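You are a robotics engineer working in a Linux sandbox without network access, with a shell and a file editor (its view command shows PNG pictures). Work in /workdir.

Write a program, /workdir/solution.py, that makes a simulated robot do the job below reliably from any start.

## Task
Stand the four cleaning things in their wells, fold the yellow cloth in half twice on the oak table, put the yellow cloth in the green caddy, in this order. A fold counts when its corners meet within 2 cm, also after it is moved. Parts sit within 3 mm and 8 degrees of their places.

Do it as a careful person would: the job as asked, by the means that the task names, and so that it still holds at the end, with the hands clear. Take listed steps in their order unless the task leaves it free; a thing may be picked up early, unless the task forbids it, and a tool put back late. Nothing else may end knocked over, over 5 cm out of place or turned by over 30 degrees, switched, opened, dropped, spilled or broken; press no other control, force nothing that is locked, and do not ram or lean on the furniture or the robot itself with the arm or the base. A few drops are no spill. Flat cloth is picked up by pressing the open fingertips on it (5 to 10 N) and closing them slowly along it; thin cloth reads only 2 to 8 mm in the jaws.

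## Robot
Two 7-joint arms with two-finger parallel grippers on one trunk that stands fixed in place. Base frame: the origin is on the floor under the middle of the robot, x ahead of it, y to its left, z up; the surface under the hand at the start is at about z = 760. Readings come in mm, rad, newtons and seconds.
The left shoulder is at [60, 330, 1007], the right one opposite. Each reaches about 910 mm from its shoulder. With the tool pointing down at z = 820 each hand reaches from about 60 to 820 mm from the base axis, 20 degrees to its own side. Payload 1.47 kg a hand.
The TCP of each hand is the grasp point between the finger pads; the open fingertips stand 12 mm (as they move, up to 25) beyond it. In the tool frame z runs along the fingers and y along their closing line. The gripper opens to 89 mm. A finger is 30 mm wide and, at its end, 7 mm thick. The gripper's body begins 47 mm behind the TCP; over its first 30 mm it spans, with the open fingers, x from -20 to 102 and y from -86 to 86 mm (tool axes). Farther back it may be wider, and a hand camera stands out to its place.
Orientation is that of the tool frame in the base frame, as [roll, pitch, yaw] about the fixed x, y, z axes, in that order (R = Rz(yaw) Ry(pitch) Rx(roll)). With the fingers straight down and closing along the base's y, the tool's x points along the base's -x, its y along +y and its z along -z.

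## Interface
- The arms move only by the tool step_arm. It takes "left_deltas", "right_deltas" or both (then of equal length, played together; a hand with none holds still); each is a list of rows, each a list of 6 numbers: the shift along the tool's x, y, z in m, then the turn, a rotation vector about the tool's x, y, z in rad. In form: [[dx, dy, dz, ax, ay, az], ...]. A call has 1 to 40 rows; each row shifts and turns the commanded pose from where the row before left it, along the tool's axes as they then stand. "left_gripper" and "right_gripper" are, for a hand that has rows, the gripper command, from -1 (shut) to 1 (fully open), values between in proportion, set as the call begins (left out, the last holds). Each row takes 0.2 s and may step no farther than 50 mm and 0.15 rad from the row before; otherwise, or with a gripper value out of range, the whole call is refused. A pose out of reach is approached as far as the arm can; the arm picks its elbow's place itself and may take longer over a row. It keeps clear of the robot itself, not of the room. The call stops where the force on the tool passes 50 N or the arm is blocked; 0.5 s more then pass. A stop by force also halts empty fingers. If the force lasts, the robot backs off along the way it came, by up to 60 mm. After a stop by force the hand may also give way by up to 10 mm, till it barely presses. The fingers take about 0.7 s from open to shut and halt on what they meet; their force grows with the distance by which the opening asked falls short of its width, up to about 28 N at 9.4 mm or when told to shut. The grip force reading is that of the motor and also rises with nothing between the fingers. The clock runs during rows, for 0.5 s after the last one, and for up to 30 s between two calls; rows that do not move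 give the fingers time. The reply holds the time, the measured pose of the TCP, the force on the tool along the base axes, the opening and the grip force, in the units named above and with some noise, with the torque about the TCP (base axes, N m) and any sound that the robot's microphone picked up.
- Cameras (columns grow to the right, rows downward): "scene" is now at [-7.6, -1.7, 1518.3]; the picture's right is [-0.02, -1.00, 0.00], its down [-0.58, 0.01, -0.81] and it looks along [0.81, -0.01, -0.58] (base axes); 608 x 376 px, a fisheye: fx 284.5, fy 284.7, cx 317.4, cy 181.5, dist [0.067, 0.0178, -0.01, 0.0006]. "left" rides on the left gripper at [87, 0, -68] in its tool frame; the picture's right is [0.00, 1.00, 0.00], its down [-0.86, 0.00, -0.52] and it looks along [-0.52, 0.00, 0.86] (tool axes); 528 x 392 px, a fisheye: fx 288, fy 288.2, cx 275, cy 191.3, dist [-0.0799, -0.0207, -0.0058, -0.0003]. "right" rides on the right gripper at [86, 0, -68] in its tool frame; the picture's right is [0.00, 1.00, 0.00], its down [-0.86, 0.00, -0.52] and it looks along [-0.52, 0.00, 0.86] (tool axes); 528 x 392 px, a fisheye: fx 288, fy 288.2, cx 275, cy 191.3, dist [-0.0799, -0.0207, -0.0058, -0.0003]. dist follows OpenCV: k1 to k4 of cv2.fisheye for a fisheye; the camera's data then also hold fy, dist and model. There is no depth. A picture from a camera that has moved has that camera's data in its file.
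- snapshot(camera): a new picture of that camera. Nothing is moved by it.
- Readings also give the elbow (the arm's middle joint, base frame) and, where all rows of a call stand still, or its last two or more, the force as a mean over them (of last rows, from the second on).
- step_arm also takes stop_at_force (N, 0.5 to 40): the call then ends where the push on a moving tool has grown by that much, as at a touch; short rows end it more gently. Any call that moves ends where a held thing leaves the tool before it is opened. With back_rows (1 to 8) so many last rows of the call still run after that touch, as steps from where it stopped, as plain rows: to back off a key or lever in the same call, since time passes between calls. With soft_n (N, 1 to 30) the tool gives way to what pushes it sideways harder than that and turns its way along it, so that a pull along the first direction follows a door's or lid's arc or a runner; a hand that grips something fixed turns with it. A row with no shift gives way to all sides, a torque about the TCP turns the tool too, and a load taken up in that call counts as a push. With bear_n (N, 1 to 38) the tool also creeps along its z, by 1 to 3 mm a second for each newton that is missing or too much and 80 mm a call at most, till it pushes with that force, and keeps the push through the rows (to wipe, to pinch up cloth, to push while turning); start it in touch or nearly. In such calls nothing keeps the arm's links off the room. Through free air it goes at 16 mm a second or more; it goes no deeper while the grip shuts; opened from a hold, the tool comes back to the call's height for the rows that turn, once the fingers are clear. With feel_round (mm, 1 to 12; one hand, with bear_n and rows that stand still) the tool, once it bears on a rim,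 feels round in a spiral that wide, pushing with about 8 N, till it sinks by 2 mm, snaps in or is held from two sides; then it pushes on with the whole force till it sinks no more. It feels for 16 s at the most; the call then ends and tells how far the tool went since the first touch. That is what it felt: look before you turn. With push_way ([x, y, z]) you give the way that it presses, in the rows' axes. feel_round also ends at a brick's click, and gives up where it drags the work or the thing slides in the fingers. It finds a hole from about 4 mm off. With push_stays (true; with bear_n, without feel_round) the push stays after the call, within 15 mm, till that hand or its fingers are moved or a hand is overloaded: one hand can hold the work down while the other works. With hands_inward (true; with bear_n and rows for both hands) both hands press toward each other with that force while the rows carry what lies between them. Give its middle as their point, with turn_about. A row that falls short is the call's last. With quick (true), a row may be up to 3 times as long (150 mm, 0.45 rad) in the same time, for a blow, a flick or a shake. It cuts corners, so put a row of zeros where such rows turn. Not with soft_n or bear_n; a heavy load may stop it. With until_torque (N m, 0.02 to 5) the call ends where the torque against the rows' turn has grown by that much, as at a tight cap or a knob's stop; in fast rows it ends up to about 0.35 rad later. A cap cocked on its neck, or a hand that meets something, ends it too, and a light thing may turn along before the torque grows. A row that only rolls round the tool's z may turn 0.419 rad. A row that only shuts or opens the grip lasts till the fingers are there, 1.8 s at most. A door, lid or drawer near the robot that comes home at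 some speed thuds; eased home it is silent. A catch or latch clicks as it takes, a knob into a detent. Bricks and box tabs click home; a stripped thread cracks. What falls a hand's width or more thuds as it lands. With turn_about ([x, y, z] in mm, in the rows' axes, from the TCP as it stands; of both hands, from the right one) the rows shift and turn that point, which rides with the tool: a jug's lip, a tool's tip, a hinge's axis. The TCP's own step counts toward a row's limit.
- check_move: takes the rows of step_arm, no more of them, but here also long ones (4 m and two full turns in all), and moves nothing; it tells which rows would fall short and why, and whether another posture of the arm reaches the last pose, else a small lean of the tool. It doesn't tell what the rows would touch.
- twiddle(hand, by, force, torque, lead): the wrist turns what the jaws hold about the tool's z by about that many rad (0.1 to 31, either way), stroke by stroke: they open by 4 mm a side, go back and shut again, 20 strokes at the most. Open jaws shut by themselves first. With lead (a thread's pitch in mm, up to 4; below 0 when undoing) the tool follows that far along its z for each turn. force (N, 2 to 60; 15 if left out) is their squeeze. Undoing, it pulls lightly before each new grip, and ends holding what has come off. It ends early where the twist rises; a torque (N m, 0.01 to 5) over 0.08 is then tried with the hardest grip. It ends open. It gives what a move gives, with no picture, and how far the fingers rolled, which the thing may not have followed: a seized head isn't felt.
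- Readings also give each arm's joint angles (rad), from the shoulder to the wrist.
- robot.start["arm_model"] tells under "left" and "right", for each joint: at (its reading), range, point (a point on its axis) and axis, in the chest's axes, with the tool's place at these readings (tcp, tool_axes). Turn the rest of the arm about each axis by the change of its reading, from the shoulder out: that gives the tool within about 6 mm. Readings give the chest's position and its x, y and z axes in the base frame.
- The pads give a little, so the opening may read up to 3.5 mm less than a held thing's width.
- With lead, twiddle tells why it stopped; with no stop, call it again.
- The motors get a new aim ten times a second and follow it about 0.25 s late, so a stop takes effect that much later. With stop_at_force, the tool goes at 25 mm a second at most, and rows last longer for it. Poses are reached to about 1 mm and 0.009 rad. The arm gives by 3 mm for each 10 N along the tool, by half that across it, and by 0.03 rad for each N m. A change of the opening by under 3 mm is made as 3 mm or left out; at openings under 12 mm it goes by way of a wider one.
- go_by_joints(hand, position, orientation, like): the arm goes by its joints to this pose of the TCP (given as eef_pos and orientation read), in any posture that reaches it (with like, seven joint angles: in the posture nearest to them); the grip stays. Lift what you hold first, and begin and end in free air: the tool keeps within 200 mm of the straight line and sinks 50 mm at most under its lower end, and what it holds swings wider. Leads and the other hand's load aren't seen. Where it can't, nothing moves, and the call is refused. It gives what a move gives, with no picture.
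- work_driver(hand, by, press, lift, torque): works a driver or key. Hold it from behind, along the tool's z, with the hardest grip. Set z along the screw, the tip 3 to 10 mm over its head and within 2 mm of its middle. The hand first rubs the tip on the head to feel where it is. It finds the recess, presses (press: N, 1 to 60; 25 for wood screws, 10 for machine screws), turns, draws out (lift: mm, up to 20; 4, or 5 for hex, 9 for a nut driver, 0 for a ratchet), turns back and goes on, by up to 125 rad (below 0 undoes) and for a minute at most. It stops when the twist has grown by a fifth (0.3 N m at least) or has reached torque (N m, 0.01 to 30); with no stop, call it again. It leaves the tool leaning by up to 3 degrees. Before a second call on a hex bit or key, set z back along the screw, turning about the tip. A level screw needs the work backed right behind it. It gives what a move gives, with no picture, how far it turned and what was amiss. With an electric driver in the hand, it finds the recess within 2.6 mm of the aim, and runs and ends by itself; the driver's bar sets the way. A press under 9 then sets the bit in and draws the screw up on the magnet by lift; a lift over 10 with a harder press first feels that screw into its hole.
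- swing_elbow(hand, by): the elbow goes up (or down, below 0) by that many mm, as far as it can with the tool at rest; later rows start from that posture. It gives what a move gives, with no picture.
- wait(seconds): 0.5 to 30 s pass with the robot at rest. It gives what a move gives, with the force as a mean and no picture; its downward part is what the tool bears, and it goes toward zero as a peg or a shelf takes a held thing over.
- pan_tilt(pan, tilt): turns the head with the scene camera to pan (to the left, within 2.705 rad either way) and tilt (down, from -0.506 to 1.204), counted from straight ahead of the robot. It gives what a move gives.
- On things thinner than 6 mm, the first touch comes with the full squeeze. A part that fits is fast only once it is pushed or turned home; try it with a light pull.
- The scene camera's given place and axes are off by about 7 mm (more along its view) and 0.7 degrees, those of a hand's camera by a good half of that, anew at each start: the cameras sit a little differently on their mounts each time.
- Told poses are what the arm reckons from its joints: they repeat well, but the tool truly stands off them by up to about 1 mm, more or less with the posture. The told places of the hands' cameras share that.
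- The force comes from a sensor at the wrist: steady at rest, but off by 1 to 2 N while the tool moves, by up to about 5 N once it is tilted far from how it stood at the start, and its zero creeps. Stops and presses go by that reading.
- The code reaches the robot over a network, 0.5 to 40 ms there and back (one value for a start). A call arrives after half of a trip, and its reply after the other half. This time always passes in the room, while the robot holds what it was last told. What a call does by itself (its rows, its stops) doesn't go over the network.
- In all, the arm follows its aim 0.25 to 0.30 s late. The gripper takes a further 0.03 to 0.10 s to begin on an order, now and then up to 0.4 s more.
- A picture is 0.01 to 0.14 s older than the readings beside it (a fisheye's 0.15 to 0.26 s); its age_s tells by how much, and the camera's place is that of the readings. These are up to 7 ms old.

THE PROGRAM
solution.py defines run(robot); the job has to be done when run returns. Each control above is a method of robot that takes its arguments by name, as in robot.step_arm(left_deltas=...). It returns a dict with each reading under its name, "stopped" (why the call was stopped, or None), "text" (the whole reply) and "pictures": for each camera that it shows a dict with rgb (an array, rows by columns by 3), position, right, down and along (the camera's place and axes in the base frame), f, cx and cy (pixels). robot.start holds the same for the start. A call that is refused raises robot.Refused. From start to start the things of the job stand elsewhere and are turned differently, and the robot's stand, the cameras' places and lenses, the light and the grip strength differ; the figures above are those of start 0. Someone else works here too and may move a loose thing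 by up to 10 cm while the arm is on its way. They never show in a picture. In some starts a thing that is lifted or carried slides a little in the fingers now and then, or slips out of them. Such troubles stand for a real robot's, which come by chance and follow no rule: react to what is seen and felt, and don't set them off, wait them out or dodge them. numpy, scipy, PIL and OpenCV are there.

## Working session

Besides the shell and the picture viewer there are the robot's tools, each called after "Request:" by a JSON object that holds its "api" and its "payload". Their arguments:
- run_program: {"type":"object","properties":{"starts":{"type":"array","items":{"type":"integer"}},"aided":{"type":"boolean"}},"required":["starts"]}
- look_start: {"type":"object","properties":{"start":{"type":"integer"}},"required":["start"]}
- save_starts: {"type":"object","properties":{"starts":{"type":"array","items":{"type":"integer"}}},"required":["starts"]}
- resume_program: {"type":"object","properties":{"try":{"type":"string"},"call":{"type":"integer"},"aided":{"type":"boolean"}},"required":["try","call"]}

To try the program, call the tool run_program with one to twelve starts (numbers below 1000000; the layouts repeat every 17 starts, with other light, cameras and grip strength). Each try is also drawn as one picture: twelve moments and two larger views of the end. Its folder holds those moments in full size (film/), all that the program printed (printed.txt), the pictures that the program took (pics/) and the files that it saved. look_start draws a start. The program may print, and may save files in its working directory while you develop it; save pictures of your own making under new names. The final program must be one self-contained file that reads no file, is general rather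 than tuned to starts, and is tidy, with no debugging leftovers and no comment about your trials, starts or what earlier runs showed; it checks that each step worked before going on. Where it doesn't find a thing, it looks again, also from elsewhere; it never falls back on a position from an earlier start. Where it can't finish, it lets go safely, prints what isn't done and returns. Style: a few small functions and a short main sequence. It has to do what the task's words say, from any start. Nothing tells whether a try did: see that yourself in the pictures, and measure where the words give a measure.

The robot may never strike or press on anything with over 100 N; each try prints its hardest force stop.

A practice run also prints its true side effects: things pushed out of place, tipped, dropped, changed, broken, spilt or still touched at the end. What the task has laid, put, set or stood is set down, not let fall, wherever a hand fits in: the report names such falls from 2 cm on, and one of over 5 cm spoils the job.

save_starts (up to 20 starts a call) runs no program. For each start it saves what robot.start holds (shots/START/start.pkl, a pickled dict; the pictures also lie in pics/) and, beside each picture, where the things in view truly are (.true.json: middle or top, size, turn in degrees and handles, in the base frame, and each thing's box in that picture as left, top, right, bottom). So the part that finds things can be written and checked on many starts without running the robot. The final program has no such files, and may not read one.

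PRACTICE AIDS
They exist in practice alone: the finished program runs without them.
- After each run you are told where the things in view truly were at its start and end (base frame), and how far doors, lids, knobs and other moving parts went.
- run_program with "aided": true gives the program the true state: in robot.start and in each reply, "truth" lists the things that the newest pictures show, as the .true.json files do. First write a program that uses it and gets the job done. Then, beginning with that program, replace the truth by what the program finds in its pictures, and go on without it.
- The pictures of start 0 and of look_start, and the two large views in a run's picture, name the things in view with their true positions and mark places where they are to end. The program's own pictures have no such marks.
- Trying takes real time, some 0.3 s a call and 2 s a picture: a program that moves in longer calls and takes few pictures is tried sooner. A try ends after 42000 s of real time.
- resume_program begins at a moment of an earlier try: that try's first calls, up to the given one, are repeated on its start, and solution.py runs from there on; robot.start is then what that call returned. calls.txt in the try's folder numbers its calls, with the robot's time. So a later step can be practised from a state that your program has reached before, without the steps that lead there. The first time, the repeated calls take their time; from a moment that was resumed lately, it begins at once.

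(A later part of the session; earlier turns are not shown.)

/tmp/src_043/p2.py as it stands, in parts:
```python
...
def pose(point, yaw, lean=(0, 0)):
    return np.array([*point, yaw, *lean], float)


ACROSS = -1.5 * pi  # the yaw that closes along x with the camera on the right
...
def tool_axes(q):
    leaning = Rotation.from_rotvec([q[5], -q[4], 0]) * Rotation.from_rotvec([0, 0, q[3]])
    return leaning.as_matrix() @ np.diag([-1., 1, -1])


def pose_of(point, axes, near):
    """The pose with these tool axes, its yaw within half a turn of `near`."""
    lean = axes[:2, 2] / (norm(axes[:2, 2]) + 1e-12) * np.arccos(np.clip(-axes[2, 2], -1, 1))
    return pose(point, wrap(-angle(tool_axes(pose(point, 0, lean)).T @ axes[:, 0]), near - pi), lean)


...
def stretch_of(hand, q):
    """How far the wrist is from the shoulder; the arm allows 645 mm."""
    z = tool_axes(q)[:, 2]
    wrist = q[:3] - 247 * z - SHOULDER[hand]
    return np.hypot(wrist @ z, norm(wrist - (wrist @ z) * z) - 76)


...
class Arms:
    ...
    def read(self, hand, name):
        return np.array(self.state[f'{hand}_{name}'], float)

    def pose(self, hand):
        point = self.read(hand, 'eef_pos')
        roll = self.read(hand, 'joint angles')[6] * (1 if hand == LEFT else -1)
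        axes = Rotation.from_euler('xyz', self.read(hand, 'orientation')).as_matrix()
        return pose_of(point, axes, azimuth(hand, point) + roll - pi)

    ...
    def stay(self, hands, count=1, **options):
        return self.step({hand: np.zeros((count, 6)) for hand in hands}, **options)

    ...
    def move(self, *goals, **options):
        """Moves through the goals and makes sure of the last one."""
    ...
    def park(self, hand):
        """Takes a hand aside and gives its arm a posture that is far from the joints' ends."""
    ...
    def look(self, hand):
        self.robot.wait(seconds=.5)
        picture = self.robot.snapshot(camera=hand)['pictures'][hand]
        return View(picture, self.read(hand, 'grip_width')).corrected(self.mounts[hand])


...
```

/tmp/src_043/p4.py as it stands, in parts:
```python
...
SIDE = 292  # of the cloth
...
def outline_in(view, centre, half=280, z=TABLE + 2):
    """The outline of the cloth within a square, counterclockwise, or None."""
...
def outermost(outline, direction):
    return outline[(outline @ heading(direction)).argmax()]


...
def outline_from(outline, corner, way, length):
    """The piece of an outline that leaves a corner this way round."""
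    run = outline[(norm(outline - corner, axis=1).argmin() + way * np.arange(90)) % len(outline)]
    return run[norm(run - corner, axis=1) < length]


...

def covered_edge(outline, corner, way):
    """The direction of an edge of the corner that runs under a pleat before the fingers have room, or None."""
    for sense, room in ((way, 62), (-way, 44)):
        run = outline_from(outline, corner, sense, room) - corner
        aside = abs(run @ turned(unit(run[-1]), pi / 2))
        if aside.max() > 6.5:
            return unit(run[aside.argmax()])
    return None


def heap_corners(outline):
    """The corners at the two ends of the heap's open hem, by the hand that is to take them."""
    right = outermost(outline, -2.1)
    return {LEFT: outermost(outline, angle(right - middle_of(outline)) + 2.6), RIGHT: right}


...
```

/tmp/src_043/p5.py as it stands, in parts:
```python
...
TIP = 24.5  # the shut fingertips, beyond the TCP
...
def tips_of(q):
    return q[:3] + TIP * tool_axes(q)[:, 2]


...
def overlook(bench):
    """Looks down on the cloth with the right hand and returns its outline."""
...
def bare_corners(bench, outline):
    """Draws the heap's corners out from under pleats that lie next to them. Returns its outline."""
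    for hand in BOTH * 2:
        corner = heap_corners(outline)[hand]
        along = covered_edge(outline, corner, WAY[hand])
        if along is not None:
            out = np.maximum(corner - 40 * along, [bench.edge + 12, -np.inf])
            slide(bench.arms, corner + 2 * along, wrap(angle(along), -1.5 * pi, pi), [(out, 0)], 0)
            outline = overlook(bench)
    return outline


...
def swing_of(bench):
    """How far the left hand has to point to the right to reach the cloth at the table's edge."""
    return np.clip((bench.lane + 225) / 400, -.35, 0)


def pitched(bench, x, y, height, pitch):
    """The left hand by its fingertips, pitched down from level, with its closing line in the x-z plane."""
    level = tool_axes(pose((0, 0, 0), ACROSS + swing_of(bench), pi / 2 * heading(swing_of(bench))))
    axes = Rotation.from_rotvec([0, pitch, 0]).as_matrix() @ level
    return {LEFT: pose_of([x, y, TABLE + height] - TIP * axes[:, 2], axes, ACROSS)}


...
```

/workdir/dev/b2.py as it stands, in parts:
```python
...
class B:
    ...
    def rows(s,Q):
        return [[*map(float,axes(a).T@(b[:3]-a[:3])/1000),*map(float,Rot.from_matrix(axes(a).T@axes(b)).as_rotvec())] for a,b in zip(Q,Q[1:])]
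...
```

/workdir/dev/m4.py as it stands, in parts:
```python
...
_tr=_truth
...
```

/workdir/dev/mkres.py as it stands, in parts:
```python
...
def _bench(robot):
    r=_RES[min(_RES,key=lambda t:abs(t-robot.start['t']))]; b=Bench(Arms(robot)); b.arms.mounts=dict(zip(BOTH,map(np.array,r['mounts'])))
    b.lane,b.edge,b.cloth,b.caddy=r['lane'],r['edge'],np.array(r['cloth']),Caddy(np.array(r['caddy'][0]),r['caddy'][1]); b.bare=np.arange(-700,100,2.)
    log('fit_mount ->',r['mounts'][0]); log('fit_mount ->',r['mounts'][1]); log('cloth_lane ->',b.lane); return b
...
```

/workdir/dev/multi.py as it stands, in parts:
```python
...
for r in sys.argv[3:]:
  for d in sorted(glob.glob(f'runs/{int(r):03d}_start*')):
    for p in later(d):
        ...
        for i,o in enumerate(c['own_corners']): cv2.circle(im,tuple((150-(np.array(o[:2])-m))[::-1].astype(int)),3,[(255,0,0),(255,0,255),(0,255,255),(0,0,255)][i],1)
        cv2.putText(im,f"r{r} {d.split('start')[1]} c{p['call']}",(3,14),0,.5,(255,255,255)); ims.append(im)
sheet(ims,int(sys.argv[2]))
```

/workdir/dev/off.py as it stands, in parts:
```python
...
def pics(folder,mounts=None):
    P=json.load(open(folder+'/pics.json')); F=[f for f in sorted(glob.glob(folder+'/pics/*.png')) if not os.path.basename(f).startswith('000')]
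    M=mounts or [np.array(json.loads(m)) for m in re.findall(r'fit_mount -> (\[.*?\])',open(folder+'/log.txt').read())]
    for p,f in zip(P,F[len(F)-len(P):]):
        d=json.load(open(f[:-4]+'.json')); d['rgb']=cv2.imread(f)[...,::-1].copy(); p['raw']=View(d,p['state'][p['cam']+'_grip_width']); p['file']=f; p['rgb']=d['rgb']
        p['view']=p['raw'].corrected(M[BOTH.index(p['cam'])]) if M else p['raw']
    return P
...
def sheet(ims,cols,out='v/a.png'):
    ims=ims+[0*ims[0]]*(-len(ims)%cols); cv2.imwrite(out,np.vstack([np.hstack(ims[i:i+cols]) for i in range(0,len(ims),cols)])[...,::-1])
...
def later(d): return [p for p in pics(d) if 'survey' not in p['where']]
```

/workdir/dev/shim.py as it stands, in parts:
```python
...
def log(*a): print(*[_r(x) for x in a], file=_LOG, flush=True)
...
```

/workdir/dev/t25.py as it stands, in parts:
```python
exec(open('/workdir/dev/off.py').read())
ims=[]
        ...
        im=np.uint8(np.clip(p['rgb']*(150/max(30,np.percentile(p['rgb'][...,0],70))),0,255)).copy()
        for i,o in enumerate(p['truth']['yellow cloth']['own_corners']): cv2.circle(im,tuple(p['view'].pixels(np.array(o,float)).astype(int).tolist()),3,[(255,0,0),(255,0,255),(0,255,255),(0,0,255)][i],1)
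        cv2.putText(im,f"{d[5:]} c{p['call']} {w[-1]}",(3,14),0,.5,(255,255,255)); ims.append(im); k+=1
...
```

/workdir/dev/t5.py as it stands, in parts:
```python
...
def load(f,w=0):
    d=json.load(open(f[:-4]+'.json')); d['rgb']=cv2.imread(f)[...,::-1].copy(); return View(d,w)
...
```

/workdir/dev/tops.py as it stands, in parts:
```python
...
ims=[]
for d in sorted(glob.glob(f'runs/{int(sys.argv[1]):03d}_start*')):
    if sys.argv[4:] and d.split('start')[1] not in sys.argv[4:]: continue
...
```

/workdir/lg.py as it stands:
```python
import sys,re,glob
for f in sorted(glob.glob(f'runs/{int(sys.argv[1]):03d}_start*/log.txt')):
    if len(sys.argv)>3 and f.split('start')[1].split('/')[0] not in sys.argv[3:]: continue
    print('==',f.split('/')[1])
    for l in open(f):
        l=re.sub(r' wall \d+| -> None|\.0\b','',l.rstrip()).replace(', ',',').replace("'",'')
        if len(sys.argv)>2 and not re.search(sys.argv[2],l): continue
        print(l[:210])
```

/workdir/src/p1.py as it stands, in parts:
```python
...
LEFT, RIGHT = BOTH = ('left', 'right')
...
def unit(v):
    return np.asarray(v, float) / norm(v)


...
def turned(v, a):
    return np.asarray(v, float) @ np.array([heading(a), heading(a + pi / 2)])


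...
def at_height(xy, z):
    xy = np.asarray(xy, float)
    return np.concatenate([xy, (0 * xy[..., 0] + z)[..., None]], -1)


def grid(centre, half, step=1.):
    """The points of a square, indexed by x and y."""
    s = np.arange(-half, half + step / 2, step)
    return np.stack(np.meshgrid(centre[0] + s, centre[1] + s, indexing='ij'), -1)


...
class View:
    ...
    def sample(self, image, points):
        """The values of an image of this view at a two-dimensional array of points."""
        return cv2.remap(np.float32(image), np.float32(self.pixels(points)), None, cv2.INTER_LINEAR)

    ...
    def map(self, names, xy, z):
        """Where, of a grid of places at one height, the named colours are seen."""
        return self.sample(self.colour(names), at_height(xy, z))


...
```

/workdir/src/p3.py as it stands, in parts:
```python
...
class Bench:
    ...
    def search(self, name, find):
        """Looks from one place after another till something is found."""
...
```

View /workdir/v/a.png

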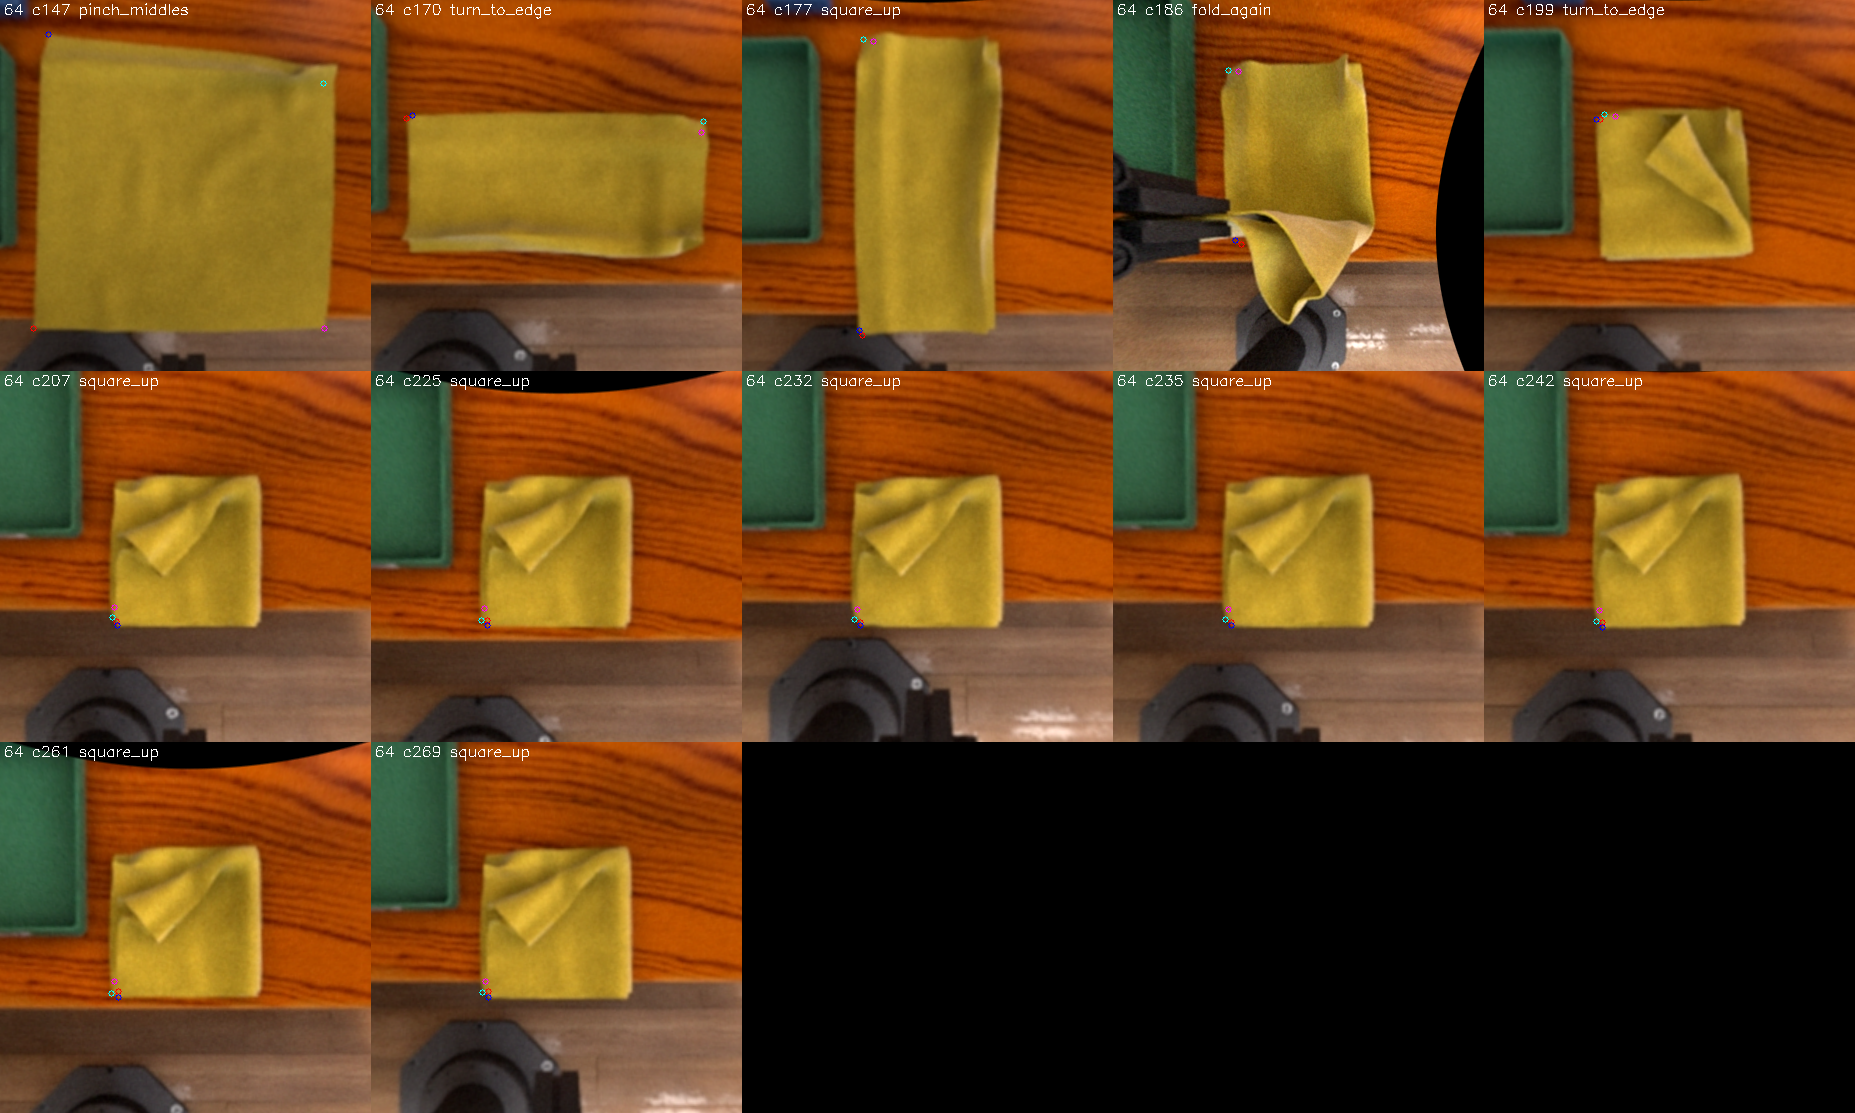

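```bash
cd /workdir && cat > dev/folds.py <<'E'
exec(open('/workdir/dev/off.py').read())
# folds.py run [starts]: per start: spread, fold 1, strip at the edge, carry, fold 2, tray
ims=[]
for d in sorted(glob.glob(f'runs/{int(sys.argv[1]):03d}_start*')):
    if sys.argv[2:] and d.split('start')[1] not in sys.argv[2:]: continue
    P=later(d); row=[]
    for rx,k in (('fold_again scoop square_up',-1),('fold_again$',0),('put_in_caddy turn_to_edge',0),('put_in_caddy look_at_caddy',-1)):
        Q=[p for p in P if re.search(rx,' '.join(p['where']))]
        if not Q: row.append(np.zeros((311,211,3),np.uint8)); continue
        p=Q[k]; c=p['truth']['yellow cloth']; v=p['view']; m=np.array(c['centre'][:2]); xy=grid(m,155)[:,50:-50]
        im=v.sample(v.rgb,at_height(xy,764)); im=np.uint8(np.clip(im*150/max(30,np.percentile(im[...,0],60)),0,255))[::-1,::-1].copy()
        for i,o in enumerate(c['own_corners']): cv2.circle(im,tuple(([155,105]-(np.array(o[:2])-m))[::-1].astype(int)),3,[(255,0,0),(255,0,255),(0,255,255),(0,0,255)][i],1)
        cv2.putText(im,f"{d.split('start')[1]} c{p['call']}",(3,14),0,.5,(255,255,255)); row.append(im)
    if any(r.any() for r in row): ims+=row
sheet(ims,8)
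E
python dev/folds.py 43 51 52 54 57 58 62 63 65 66
```

```text
(no output)
```

View /workdir/v/a.png

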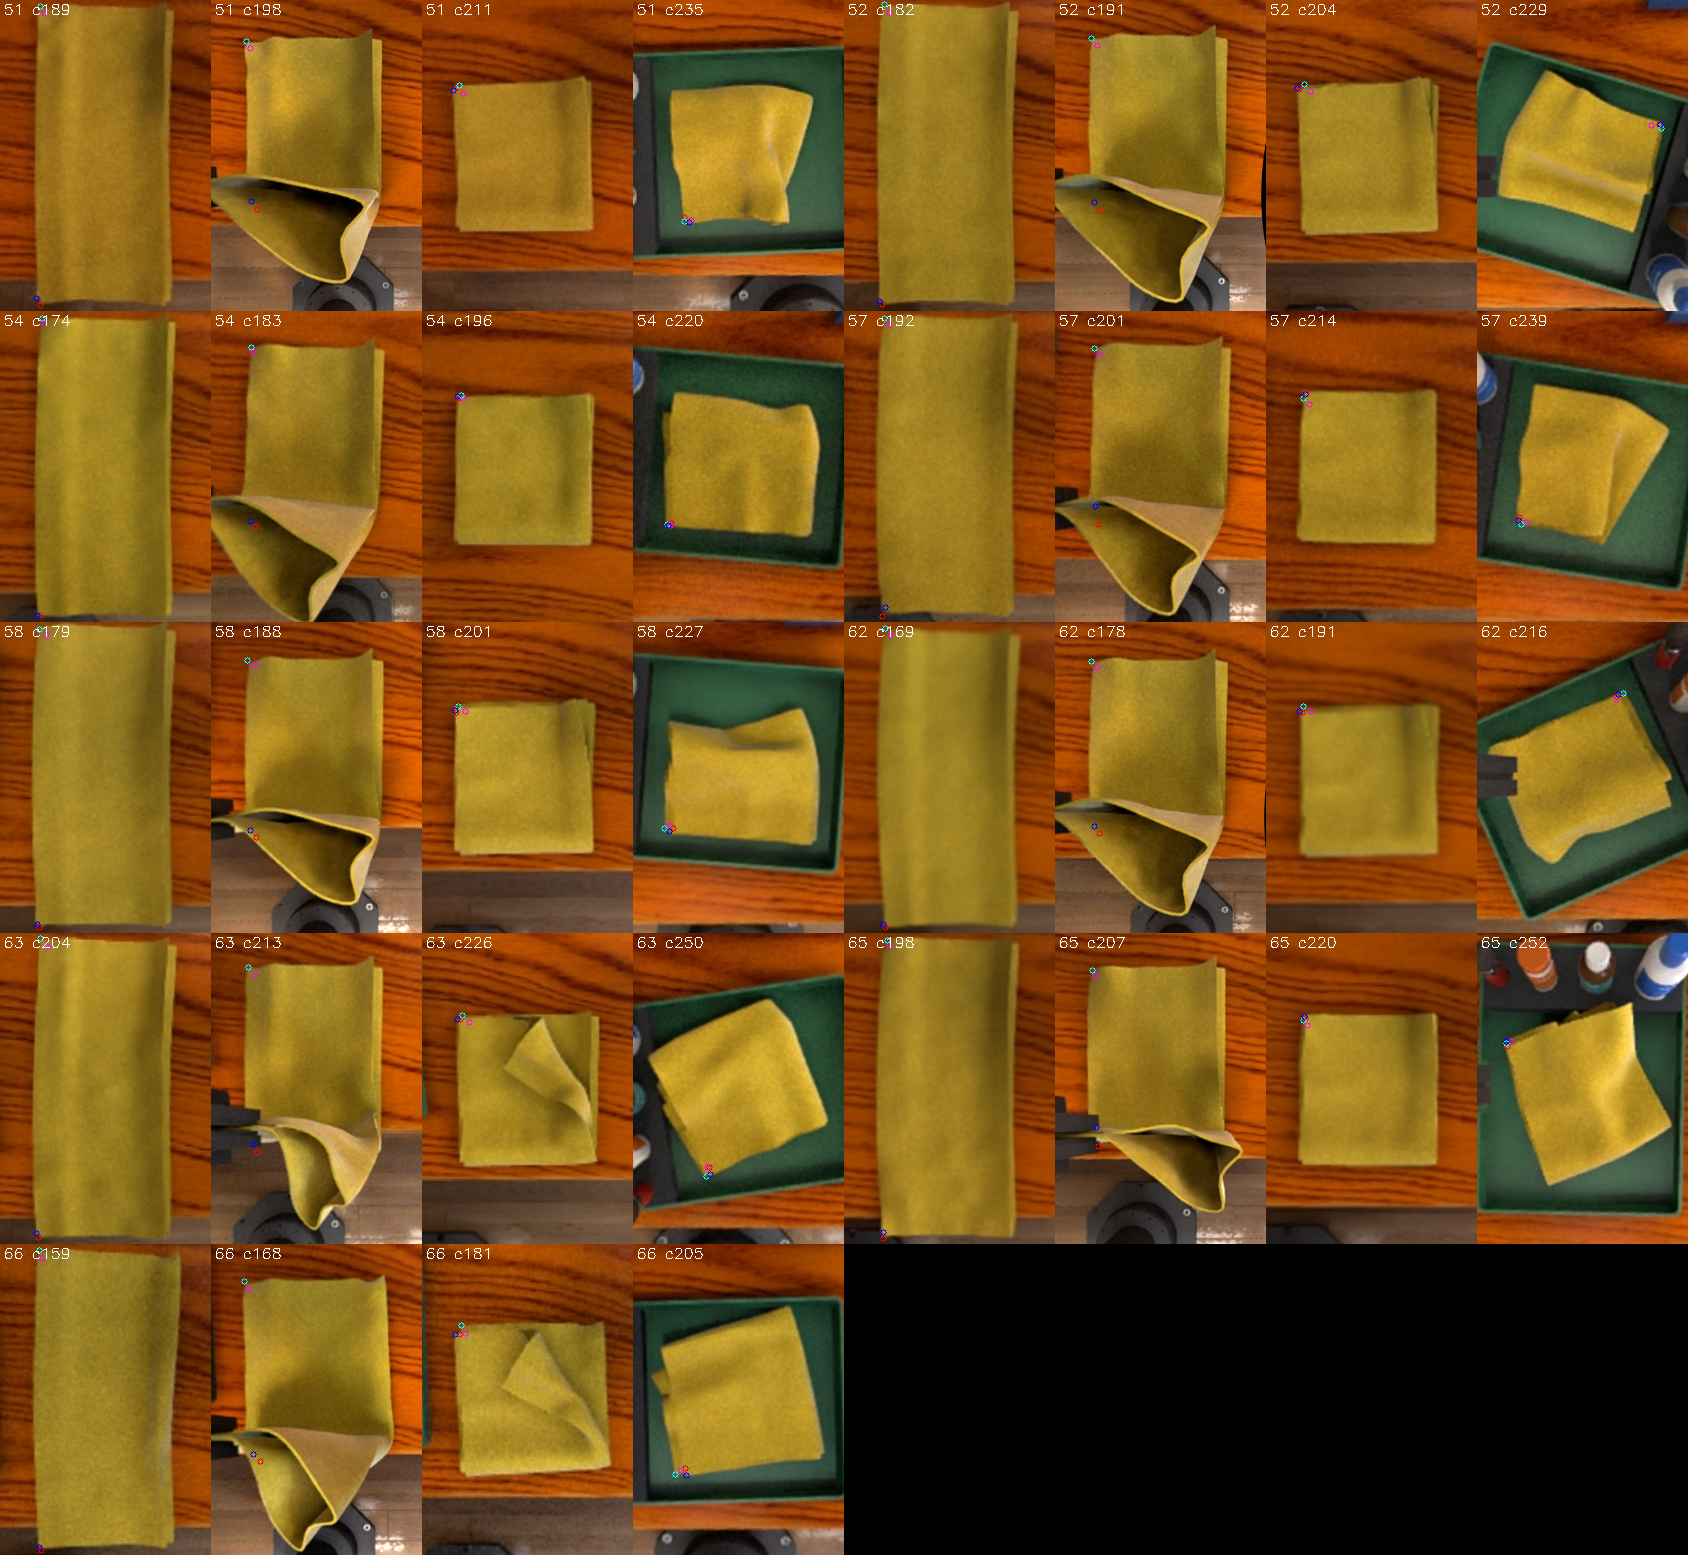

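```bash
cd /workdir
python - <<'E'
s=open('/workdir/src/p4.py').read()
a=s.index("def covered_edge"); b=s.index("def heap_corners")
s=s[:a]+'''def covered_hem(outline, corner, way):
    """The direction in which the hem leaves the corner, if it runs under a pleat right away, else None."""
    run = outline_from(outline, corner, -way, 44) - corner
    aside = abs(run @ turned(unit(run[-1]), pi / 2))
    return unit(run[aside.argmax()]) if aside.max() > 6.5 else None


'''+s[b:]
open('/workdir/src/p4.py','w').write(s)
s=open('/workdir/src/p5.py').read().replace('covered_edge','covered_hem').replace("from under pleats that lie next to them","from under pleats that lie across their hem")
open('/workdir/src/p5.py','w').write(s)
E
sed -i 's/covered_edge/covered_hem/' dev/m4.py; cat dev/mkres.py mkr.sh dev/r1.py; python lg.py 43 'scoop|covered_edge ->' | cut -c1-90; python -c "
import json;P=json.load(open('runs/043_start66/pics.json'));print(P[-1]['truth']['yellow cloth'])"; python -c "import mujoco" ; python -c "import numba"; which gcc g++ cc clang
```

```text
import sys,re,json,glob
# table of bench states for resumes, keyed by robot time
T={}
for a in sys.argv[1:]:
    d,c=a.split(':'); L=open(f'runs/{d}/log.txt').read()
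    t=float([l.split()[1] for l in open(f'runs/{d}/calls.txt') if l.split()[0]==c][0])
    M=[json.loads(m) for m in re.findall(r'fit_mount -> (\[.*?\])',L)]; lane=float(re.search(r'cloth_lane -> (\S+)',L)[1])
    exec(open('dev/off.py').read()); P=pics('runs/'+d); V=[p['view'] for p in P[:8]]
    tr=[p for p in P if p['call']<=int(c)+4][-1]['truth']; cd=tr['green caddy']
    T[t]=dict(mounts=M,lane=lane,edge=float(front_edge(V)),caddy=(cd['centre'][:2],float(np.radians(cd['yaw']))),cloth=tr['yellow cloth']['centre'][:2])
open('dev/res.py','w').write(f'''_RES={T!r}
def _bench(robot):
    r=_RES[min(_RES,key=lambda t:abs(t-robot.start['t']))]; b=Bench(Arms(robot)); b.arms.mounts=dict(zip(BOTH,map(np.array,r['mounts'])))
    b.lane,b.edge,b.cloth,b.caddy=r['lane'],r['edge'],np.array(r['cloth']),Caddy(np.array(r['caddy'][0]),r['caddy'][1]); b.bare=np.arange(-700,100,2.)
    log('fit_mount ->',r['mounts'][0]); log('fit_mount ->',r['mounts'][1]); log('cloth_lane ->',b.lane); return b
''')
print(T)
#!/bin/bash
# usage: mkr.sh main 'extra code' : build for a resume
cd /workdir; cat src/p?.py dev/shim.py dev/m4.py dev/res.py dev/$1.py > solution.py; echo "$2" >> solution.py
python -c "import ast;ast.parse(open('solution.py').read())" && wc -l solution.py
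_watch('bare_corners','covered_edge')
def _body(robot):
    global turn_to_edge
    b=_bench(robot)
    if robot.start['t']<200:
        spread(b); overlook(b)
    else:
        turn_to_edge=lambda *a:None
        fold_again(b); overlook(b)
== 043_start51
covered_edge -> [1,0.03] c 112 t 166.4
scoop -> [439,-126,28.6] T [[409,-86,771],[699,-83,761],[706,-79,761],[416,-78,773]] gaps 
scoop -> [439,-104,24.8] T [[425,-71,790],[429,-77,782],[426,-68,784],[422,-75,790]] gaps 
== 043_start52
scoop -> [439,-143.5,31] T [[411,-100,775],[701,-101,761],[709,-96,762],[417,-94,776]] gap
scoop -> [439,-122.5,27.8] T [[425,-91,797],[432,-90,780],[426,-84,781],[421,-88,789]] gap
== 043_start54
scoop -> [387,-130,30.4] T [[359,-86,772],[651,-83,761],[655,-82,762],[361,-81,773]] gaps 
scoop -> [387,-102,23] T [[372,-73,789],[375,-72,780],[373,-68,782],[370,-70,788]] gaps [4
== 043_start57
scoop -> [388.8,-155.4,24.8] T [[364,-106,776],[653,-110,761],[659,-105,761],[378,-102,785
scoop -> [388.8,-124.4,20.6] T [[381,-94,792],[383,-101,783],[377,-96,786],[378,-92,787]] 
== 043_start58
covered_edge -> [0.93,0.37] c 104 t 164.3
scoop -> [438,-173.6,28] T [[412,-134,771],[704,-132,761],[709,-125,761],[418,-126,775]] g
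scoop -> [438,-146.6,19.5] T [[425,-121,787],[432,-120,781],[426,-115,785],[423,-120,787]]
== 043_start60
covered_edge -> [-0.78,-0.63] c 117 t 171.9
XX scoop Failed(its layers cannot be gripped) line [993] l[470.2,130,1000] F[-0.1,-0.2,0] 
== 043_start61
== 043_start62
covered_edge -> [-1,-0.1] c 93 t 145.3
scoop -> [438,-130,33.5] T [[409,-86,774],[700,-86,761],[706,-81,761],[414,-80,776]] gaps 
scoop -> [438,-103,25.5] T [[427,-73,794],[432,-70,780],[426,-65,783],[424,-71,789]] gaps 
== 043_start63
scoop -> [433.1,-253.8,23] T [[413,-208,774],[702,-212,761],[710,-205,761],[419,-202,779]]
scoop -> [433.1,-226.8,23.8] T [[420,-196,789],[429,-197,780],[421,-190,785],[417,-196,788
== 043_start64
scoop -> [387.6,-211.1,25.5] T [[362,-169,772],[654,-172,761],[656,-162,761],[368,-163,772
XX scoop Failed(its layers cannot be gripped) line [993] l[469.9,130.1,1000] F[-0.4,0.3,-0
== 043_start65
scoop -> [386.8,-236.4,24.7] T [[363,-192,772],[654,-192,761],[659,-190,762],[375,-184,785
scoop -> [386.8,-207.2,22.2] T [[374,-175,789],[377,-181,784],[372,-177,787],[373,-173,788
== 043_start66
scoop -> [438.9,-175.3,32] T [[410,-136,769],[701,-127,761],[709,-124,762],[415,-128,771]]
scoop -> [438.9,-146.3,18.2] T [[427,-121,787],[433,-120,781],[428,-113,784],[423,-121,787
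{'name': 'yellow cloth', 'centre': [564.0, 20.0, 771.0], 'corners': [[655.0, -28.0, 779.0], [614.0, 95.0, 780.0], [489.0, 83.0, 766.0], [513.0, -64.0, 773.0]], 'top_z': 794.0, 'own_corners': [[495.0, 73.0, 771.0], [493.0, 77.0, 765.0], [489.0, 83.0, 766.0], [488.0, 72.0, 768.0]], 'lies_open': 0.24}Traceback (most recent call last):
  File "<string>", line 1, in <module>
    import numba
ModuleNotFoundError: No module named 'numba'
which: no gcc in (/usr/local/sbin:/usr/local/bin:/usr/sbin:/usr/bin:/sbin:/bin)
which: no g++ in (/usr/local/sbin:/usr/local/bin:/usr/sbin:/usr/bin:/sbin:/bin)
which: no cc in (/usr/local/sbin:/usr/local/bin:/usr/sbin:/usr/bin:/sbin:/bin)
which: no clang in (/usr/local/sbin:/usr/local/bin:/usr/sbin:/usr/bin:/sbin:/bin)
```

```bash
cd /workdir && python -c "import mujoco; print(mujoco.__version__)"; python -c "import matplotlib; print('mpl')"; for s in 63 64 66; do python lg.py 43 'scoop' $s | sed 's/T \[\[.*gaps//' | cut -c1-120; done
```

```text
3.10.0
== 043_start63
scoop -> [433.1,-253.8,23]  [10,11,289,292] max 297 0.46 w 2.8 0 c 210 t 316.5
scoop -> [433.1,-226.8,23.8]  [3,12,13,8] max 14 0.24 w 4.5 0 c 239 t 366.4
== 043_start64
scoop -> [387.6,-211.1,25.5]  [8,10,292,288] max 294 0.46 w 2.9 0 c 183 t 286.5
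XX scoop Failed(its layers cannot be gripped) line [993] l[469.9,130.1,1000] F[-0.4,0.3,-0.2] w50.4 r[466.3,-220.1,847.9
== 043_start66
scoop -> [438.9,-175.3,32]  [10,9,291,294] max 299 0.47 w 2.6 0 c 165 t 259.5
scoop -> [438.9,-146.3,18.2]  [4,9,9,10] max 12 0.26 w 4.3 0 c 194 t 309Traceback (most recent call last):
  File "<string>", line 1, in <module>
    import matplotlib; print('mpl')
    ^^^^^^^^^^^^^^^^^
ModuleNotFoundError: No module named 'matplotlib'
```

```bash
mkdir -p /workdir/dev/sim && cd /workdir && cat > dev/sim/cs.py <<'E'
# my own rough cloth model, for trying hand paths before the robot
import numpy as np, mujoco, cv2, time
from scipy.spatial.transform import Rotation as Ro
N=21; S=.0146
def model(young=1e5,edge=0.,tray=None,mu=1.,dt=.002,mass=.025):
    tr=''
    if tray is not None:
        x,y=tray
        tr=f'<geom type="box" pos="{x} {y} 0" size=".096 .096 .004" friction=".6"/>'+''.join(f'<geom type="box" pos="{x+a} {y+b} .013" size="{c} {e} .013" friction=".6"/>' for a,b,c,e in((.098,0,.002,.1),(-.098,0,.002,.1),(0,.098,.1,.002),(0,-.098,.1,.002)))
    return mujoco.MjModel.from_xml_string(f'''<mujoco><size memory="200M"/><option timestep="{dt}" solver="CG" iterations="40" tolerance="1e-6" integrator="implicitfast" jacobian="sparse"/>
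<worldbody><geom type="box" pos="{edge+.5} 0 -.02" size=".5 .8 .02" friction=".5" priority="1" solref=".005 1"/>{tr}
<flexcomp name="c" type="grid" count="{N} {N} 1" spacing="{S} {S} {S}" dim="2" radius=".001" mass="{mass}" pos="0 0 0">
<edge equality="true" solref=".005 1"/><elasticity young="{young}" poisson="0" thickness=".001" elastic2d="bend"/>
<contact selfcollide="auto" internal="false" friction="{mu}" solref=".005 1" condim="3"/></flexcomp></worldbody></mujoco>''')
class Sim:
    def __init__(s,P,**k):
        s.m=model(**k); s.m.dof_damping[:]=1e-4; s.d=mujoco.MjData(s.m); mujoco.mj_forward(s.m,s.d); s.rest=s.d.flexvert_xpos.copy()
        s.d.qpos[:]=(P.reshape(-1,3)/1000-s.rest).ravel(); s.held=None; s.F=[]; s.m0=s.m.dof_armature.copy()
    @property
    def P(s): return (s.d.qpos.reshape(-1,3)+s.rest).reshape(N,N,3)*1000
    def run(s,T,pose=None):
        n=int(T/s.m.opt.timestep)
        for k in range(n):
            if pose is not None:
                p,R=pose((k+1)/n); tgt=(p+s.loc@R.T)/1000-s.rest[s.held]
                s.d.qvel.reshape(-1,3)[s.held]=(tgt-s.d.qpos.reshape(-1,3)[s.held])/s.m.opt.timestep
            mujoco.mj_step(s.m,s.d)
    def grip(s,p,R,depth=30):
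        L=(s.P.reshape(-1,3)-p)@R; s.held=np.nonzero((abs(L[:,0])<16)&(L[:,2]<3)&(L[:,2]>-45)&(abs(L[:,1])<25))[0]; s.loc=L[s.held]
        r=np.argsort(np.argsort(s.loc[:,1])); s.p,s.R=np.array(p,float),R
        s.m.dof_armature.reshape(-1,3)[s.held]=.05
    def release(s): s.m.dof_armature[:]=s.m0; s.held=None
    def go(s,p,R,v=100):
        p0,R0=s.p,s.R; w=Ro.from_matrix(R@R0.T).as_rotvec(); p=np.array(p,float)
        s.run(max(np.linalg.norm(p-p0)/v,np.linalg.norm(w)/.625,.2),lambda t:(p0+t*(p-p0),Ro.from_rotvec(t*w).as_matrix()@R0)); s.p,s.R=p,R
    def snap(s): s.F.append(s.P.copy())
def draw(P,az=0.,el=1.57,c=None,z=.9,size=260,text=''):
    c=P.mean((0,1)) if c is None else np.array(c); f=np.array([np.cos(el)*np.cos(az),np.cos(el)*np.sin(az),-np.sin(el)]); r=np.array([np.sin(az),-np.cos(az),0]); u=np.cross(f,r)
    Q=(P-c)@np.array([r,u,f]).T; im=np.full((size,size,3),(30,70,150),np.uint8); T=[]
    for i in range(N-1):
        for j in range(N-1): T+=[(Q[i,j],Q[i+1,j],Q[i+1,j+1]),(Q[i,j],Q[i+1,j+1],Q[i,j+1])]
    T=np.array(T); n=np.cross(T[:,1]-T[:,0],T[:,2]-T[:,0]); n/=np.linalg.norm(n,axis=1,keepdims=True)+1e-9
    for k in np.argsort(-T[:,:,2].mean(1)):
        l=.45+.55*abs(n[k]@[.35,.35,.87]); cv2.fillConvexPoly(im,np.int32((T[k,:,:2]*z+size/2)*16),tuple((l*np.array((40,210,230) if n[k,2]>0 else (120,220,170))).tolist()),cv2.LINE_8,4)
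    for E in(Q[0],Q[-1],Q[:,0],Q[:,-1]): cv2.polylines(im,[np.int32(E[:,:2]*z+size/2)],False,(0,0,0),1)
    cv2.putText(im,text,(3,14),0,.45,(255,255,255)); return im
def strip(x0=-25.,shift=0):
    # index i across the fold (0..20, 10 = spine), j along the strip; free edges at y=0, spine at y=-146
    i,j=np.indices((N,N)); P=np.stack([x0+j*14.6+shift*(i>10)*(i-10)/10,-146+abs(i-10)*14.6,1.2+2.4*(i>10)+1.2*(i==10)],-1); return P
def gaps(P):
    o=np.array([P[0,0],P[0,-1],P[-1,0],P[-1,-1]]); return round(np.linalg.norm(o[:,None]-o,axis=2).max()),round(np.linalg.norm(P[10,0]-P[10,-1]))
E
cat > dev/sim/a1.py <<'E'
exec(open('/workdir/dev/sim/cs.py').read())
for y in (1e4,1e5,3e5):
    t=time.time(); s=Sim(strip(-35),young=y); s.run(.7); P=s.P
    print(y,'droop',np.round(P[[0,3,6,20,17],0,2],1),'spine',np.round(P[8:13,10],1).tolist(),round(time.time()-t,1),s.d.ncon,flush=True)
E
timeout 500 python dev/sim/a1.py
```

```text
10000.0 droop [-45.9 -46.1 -45.6 -42.1 -41.8] spine [[109.3, -117.9, -3.8], [109.1, -132.4, -0.9], [109.1, -146.9, 1.1], [108.9, -132.3, -0.5], [108.6, -117.7, -0.4]] 3.8 100
100000.0 droop [-44.8 -45.4 -45.4 -41.8 -41.5] spine [[110.6, -118.0, -1.9], [110.6, -132.3, 0.5], [110.5, -146.7, 2.3], [110.3, -132.1, 3.1], [110.0, -117.5, 1.3]] 3.7 100
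300000.0 droop [-44.6 -44.8 -45.  -42.1 -41.1] spine [[111.7, -118.0, -0.7], [111.7, -132.6, -1.3], [111.8, -147.0, 0.8], [111.6, -132.5, 1.5], [111.4, -117.8, 0.7]] 3.7 100
```

```bash
cd /workdir && rm -rf dev/sim && python dev/mkres.py 043_start66:165 043_start64:183 043_start63:210 >/dev/null && cat > dev/r2.py <<'E'
_DEPTH={259.5:32,286.5:25.5,316.5:23}
def rolled(bench,x,y,height,pitch,twist=0,roll=0):
    q=pitched(bench,x,y,height,pitch)[LEFT]; tip=tips_of(q)
    for extra in np.arange(0,.8,.03):
        A=Rotation.from_rotvec([-roll-extra,0,0]).as_matrix()@Rotation.from_rotvec([0,0,twist]).as_matrix()@tool_axes(q)
        r=pose_of(tip-TIP*A[:,2],A,ACROSS)
        if stretch_of(LEFT,r)<632: break
    return {LEFT:r}
def carry(b,x,y,depth):
    arms=b.arms
    def stretch(back): return stretch_of(LEFT, pitched(b, x + SIDE - back - 28 - 2 * depth, y, 20, 1.5)[LEFT])
    back = next((back for back in range(0, 70, 5) if stretch(back) < 625), 70); log('back',back)
    way = [(-back / 2,0, 35, .55,0), (-back - 15,0, 55, .7,0)] if back else []
    way += [(on-back,*r) for on,*r in UP]
    arms.move(*(rolled(b,x+on,y+dy,h,p,tw) for on,dy,h,p,tw in way),stride=20)
    outline = outline_in(arms.look(LEFT), (x + 120, y)); far = outermost(outline, .25 * pi); log('far',far)
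    x, y = far - [depth + 4, 48]
    for k,(short,dy,h,tw) in enumerate(DOWN):
        arms.move(rolled(b,x-short,y+dy,h,1.5,tw),stride=15)
        if k in LOOKS: arms.look(LEFT)
    arms.stay([LEFT], opening=36)
    arms.move(pitched(b, x + 8, y, 65, 1.4), stride=12)
    b.cloth = far - SIDE / 4
    arms.park(LEFT)
LOOKS=(0,1)
def _body(robot):
    b=_bench(robot); x,y,_=tips_of(b.arms.pose(LEFT))
    carry(b,x,y,_DEPTH[min(_DEPTH,key=lambda t:abs(t-robot.start['t']))]); overlook(b); log('RESULT',*_tr('overlook',[]))
E
./mkr.sh r2 'UP=[(10,-25,65,1,-.15),(45,-65,85,1.3,-.4),(90,-85,85,1.5,-.5)]
DOWN=[(70,-70,70,-.4),(25,-35,48,-.2),(0,0,20,0)]'
```

```text
1215 solution.py
```

Request:
{"api": "resume_program", "payload": {"try": "043_start66", "call": 165, "aided": true}}

```text
start 66: the program ran to its end; ended at 281 s after 17 calls; force stops 0; side effects: none; picture: runs/044_start66/film.png
truly, at the start (base frame, mm): green caddy middle [571.0, 46.0, 773.0], turned -87.0 degrees; screen spray middle [623.0, 341.0, 818.0], turned 77.0 degrees; alcohol bottle middle [566.0, 255.0, 805.0], turned 153.0 degrees; swab tube middle [761.0, 267.0, 804.0], turned -140.0 degrees; lens brush middle [802.0, 322.0, 805.0], turned -115.0 degrees; yellow cloth middle [579.0, -235.0, 776.0], its own corners [[555.0, -160.0, 761.0], [535.0, -248.0, 761.0], [624.0, -362.0, 761.0], [650.0, -136.0, 761.0]], 29% lying open; green caddy top [573.0, 17.0, 764.0], turned -87.0 degrees; fan tester switch middle [755.0, -42.0, 788.0], turned to -9.0 degrees (shut -9.0, open 9.0); fan tester middle [790.0, -50.0, 776.0], turned -90.0 degrees; fan tester battery middle [832.0, -50.0, 771.0], turned -90.0 degrees
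truly, at the end (base frame, mm): green caddy middle [571.0, 47.0, 773.0], turned -87.0 degrees; screen spray middle [633.0, 144.0, 822.0], turned 75.0 degrees; alcohol bottle middle [576.0, 141.0, 809.0], turned -130.0 degrees; swab tube middle [529.0, 139.0, 808.0], turned -132.0 degrees; lens brush middle [487.0, 137.0, 809.0], turned -166.0 degrees; yellow cloth middle [546.0, -221.0, 767.0], its own corners [[598.0, -166.0, 767.0], [577.0, -118.0, 761.0], [582.0, -111.0, 762.0], [601.0, -162.0, 764.0]], 28% lying open; oak table top [970.0, -420.0, 760.0], turned -90.0 degrees; green caddy top [572.0, 18.0, 764.0], turned -87.0 degrees; mains connector middle [765.0, 74.0, 767.0], turned 0.0 degrees; fan tester switch middle [755.0, -42.0, 788.0], turned to -9.0 degrees (shut -9.0, open 9.0); fan tester middle [790.0, -50.0, 776.0], turned -90.0 degrees; load switch middle [879.0, 81.0, 818.0], turned to -9.0 degrees (shut -9.0, open 9.0)
truly, parts that move: fan tester switch turns from -9 (shut) to 9 (open) degrees: -9 at the start, -9 to -9 on the way, -9 at the end; load switch turns from -9 (shut) to 9 (open) degrees: -9 at the start, -9 to -9 on the way, -9 at the end; current dial turns from 0 (shut) to 240 (open) degrees: -0 at the start, -0 to -0 on the way, -0 at the end; blower rotor turns from 0 (shut) to 360 (open) degrees: 0 at the start, 0 to 0 on the way, 0 at the end
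```

```bash
cd /workdir; cat runs/044_start66/log.txt | cut -c1-200; cat > dev/rr.py <<'E'
exec(open('/workdir/dev/off.py').read())
# rr.py scale runs...: one row of raw pictures per resumed run
z=float(sys.argv[1]); rows=[]
for r in sys.argv[2:]:
    for d in sorted(glob.glob(f'runs/{int(r):03d}_start*')):
        row=[]
        for p in pics(d):
            v=p['view']
            if p['where'][-1] in('overlook','look_at_caddy'):
                c=p['truth']['yellow cloth']; m=np.array(c['centre'][:2]); xy=grid(m,130,260/391)[:392,:392]; im=v.sample(v.rgb,at_height(xy,765))[::-1,::-1]
                im=np.uint8(np.clip(im*150/max(30,np.percentile(im[...,0],60)),0,255)).copy()
                for i,o in enumerate(c['own_corners']): cv2.circle(im,tuple((196-(np.array(o[:2])-m)*391/260)[::-1].astype(int).tolist()),4,[(255,0,0),(255,0,255),(0,255,255),(0,0,255)][i],1)
            else: im=np.uint8(np.clip(p['rgb']*(150/max(30,np.percentile(p['rgb'][...,0],70))),0,255))[:,68:460]
            im=cv2.resize(im,(int(392*z),)*2,interpolation=cv2.INTER_AREA); cv2.putText(im,f"{d[5:8]}/{d.split('start')[1]} c{p['call']}",(3,14),0,.5,(255,255,255)); row.append(im)
        rows.append(row)
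n=max(map(len,rows)); sheet([im for row in rows for im in row+[0*row[0]]*(n-len(row))],n)
E
python dev/rr.py 0.9 44
```

```text
fit_mount -> [2.62, 0.27, 6.15, -3.0, -1.59, -0.24]
fit_mount -> [-2.84, -1.03, 0.36, 1.87, -1.76, 1.7]
cloth_lane -> -253.3
back 60
far [614.4, -167.0]
RESULT T [[598, -166, 767], [577, -118, 761], [582, -111, 762], [601, -162, 764]] gaps [6, 9, 53, 54] max 57 0.28
END t 281.2 wall 1453
```

View /workdir/v/a.png

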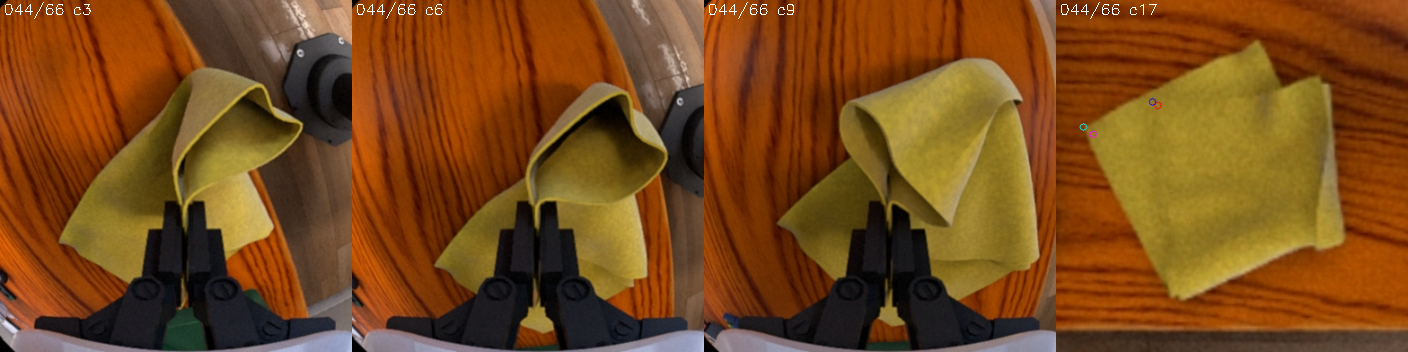

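```bash
cd /workdir && cat > dev/t26.py <<'E'
exec(open('/workdir/dev/off.py').read())
class B: pass
for d in sorted(glob.glob('runs/043_*')+glob.glob('runs/034_*')):
    L=open(d+'/log.txt').read(); m=re.search(r'\nscoop -> (\[.*?\]).* w (\S+)',L)
    if not m: continue
    x,y,depth=json.loads(m[1]); b=B(); b.lane=float(re.search(r'cloth_lane -> (\S+)',L)[1])
    st=lambda back: stretch_of(LEFT, pitched(b, x + SIDE - back - 28 - 2 * depth, y, 20, 1.5)[LEFT])
    back = next((back for back in range(0, 70, 5) if st(back) < 625), 70)
    w=re.findall(r'pinch -> .* w (\S+) (\S+) c \d+ t \S+\n   legs (.*)',L)
    print(d[5:],x,y,depth,'w',m[2],'swing',round(swing_of(b),2),'back',back,round(st(back)),w)
E
python dev/t26.py; python dev/folds.py 34
```

```text
034_start36 435.2 -215.6 20.7 w 2.9 swing -0.18 back 70 636 [('3.9', '4.4', '[118.9, 116.7]')]
034_start38 339.0 -129.0 32.5 w 2.8 swing 0.0 back 0 574 [('4.0', '3.2', '[117.2, 115.9]')]
034_start39 389.0 -129.0 28.5 w 2.9 swing 0.0 back 0 617 [('3.6', '3.9', '[116.7, 115.1]')]
034_start42 488.0 -125.1 28.4 w 2.9 swing 0.0 back 70 636 [('4.0', '4.0', '[115.3, 114.9]')]
034_start43 438.9 -148.7 34.9 w 2.9 swing -0.01 back 45 623 [('30.4', '3.6', '[131.3, 115.2]'), ('4.0', '4.0', '[119.0, 116.5]')]
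034_start45 438.0 -125.9 28.4 w 2.9 swing 0.0 back 40 621 [('3.6', '2.9', '[101.7, 114.0]'), ('4.0', '3.2', '[118.5, 114.3]')]
034_start48 385.9 -216.8 21.9 w 2.9 swing -0.21 back 30 624 [('2.9', '4.1', '[112.8, 115.3]')]
034_start50 440.0 -128.0 29.5 w 2.9 swing 0.0 back 40 623 [('4.0', '4.0', '[117.2, 116.0]')]
043_start51 439.0 -126.0 28.6 w 2.9 swing 0.0 back 40 622 [('4.3', '4.3', '[117.9, 116.0]')]
043_start52 439.0 -143.5 31.0 w 3.0 swing 0.0 back 50 623 [('4.1', '4.4', '[116.6, 115.7]')]
043_start54 387.0 -130.0 30.4 w 2.9 swing 0.0 back 0 613 [('3.9', '3.1', '[116.9, 115.8]')]
043_start57 388.8 -155.4 24.8 w 2.7 swing -0.01 back 20 623 [('4.1', '4.1', '[117.3, 116.3]')]
043_start58 438.0 -173.6 28.0 w 2.8 swing -0.06 back 65 624 [('4.0', '3.2', '[115.8, 117.2]')]
043_start62 438.0 -130.0 33.5 w 2.8 swing 0.0 back 30 624 [('4.0', '3.2', '[116.7, 113.8]')]
043_start63 433.1 -253.8 23.0 w 2.8 swing -0.26 back 70 645 [('3.5', '3.8', '[116.3, 114.6]')]
043_start64 387.6 -211.1 25.5 w 2.9 swing -0.16 back 35 622 [('4.4', '3.6', '[118.9, 111.8]')]
043_start65 386.8 -236.4 24.7 w 2.8 swing -0.21 back 45 624 [('4.5', '3.2', '[116.6, 114.7]')]
043_start66 438.9 -175.3 32.0 w 2.6 swing -0.07 back 60 623 [('4.0', '3.3', '[118.5, 113.0]')]
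```

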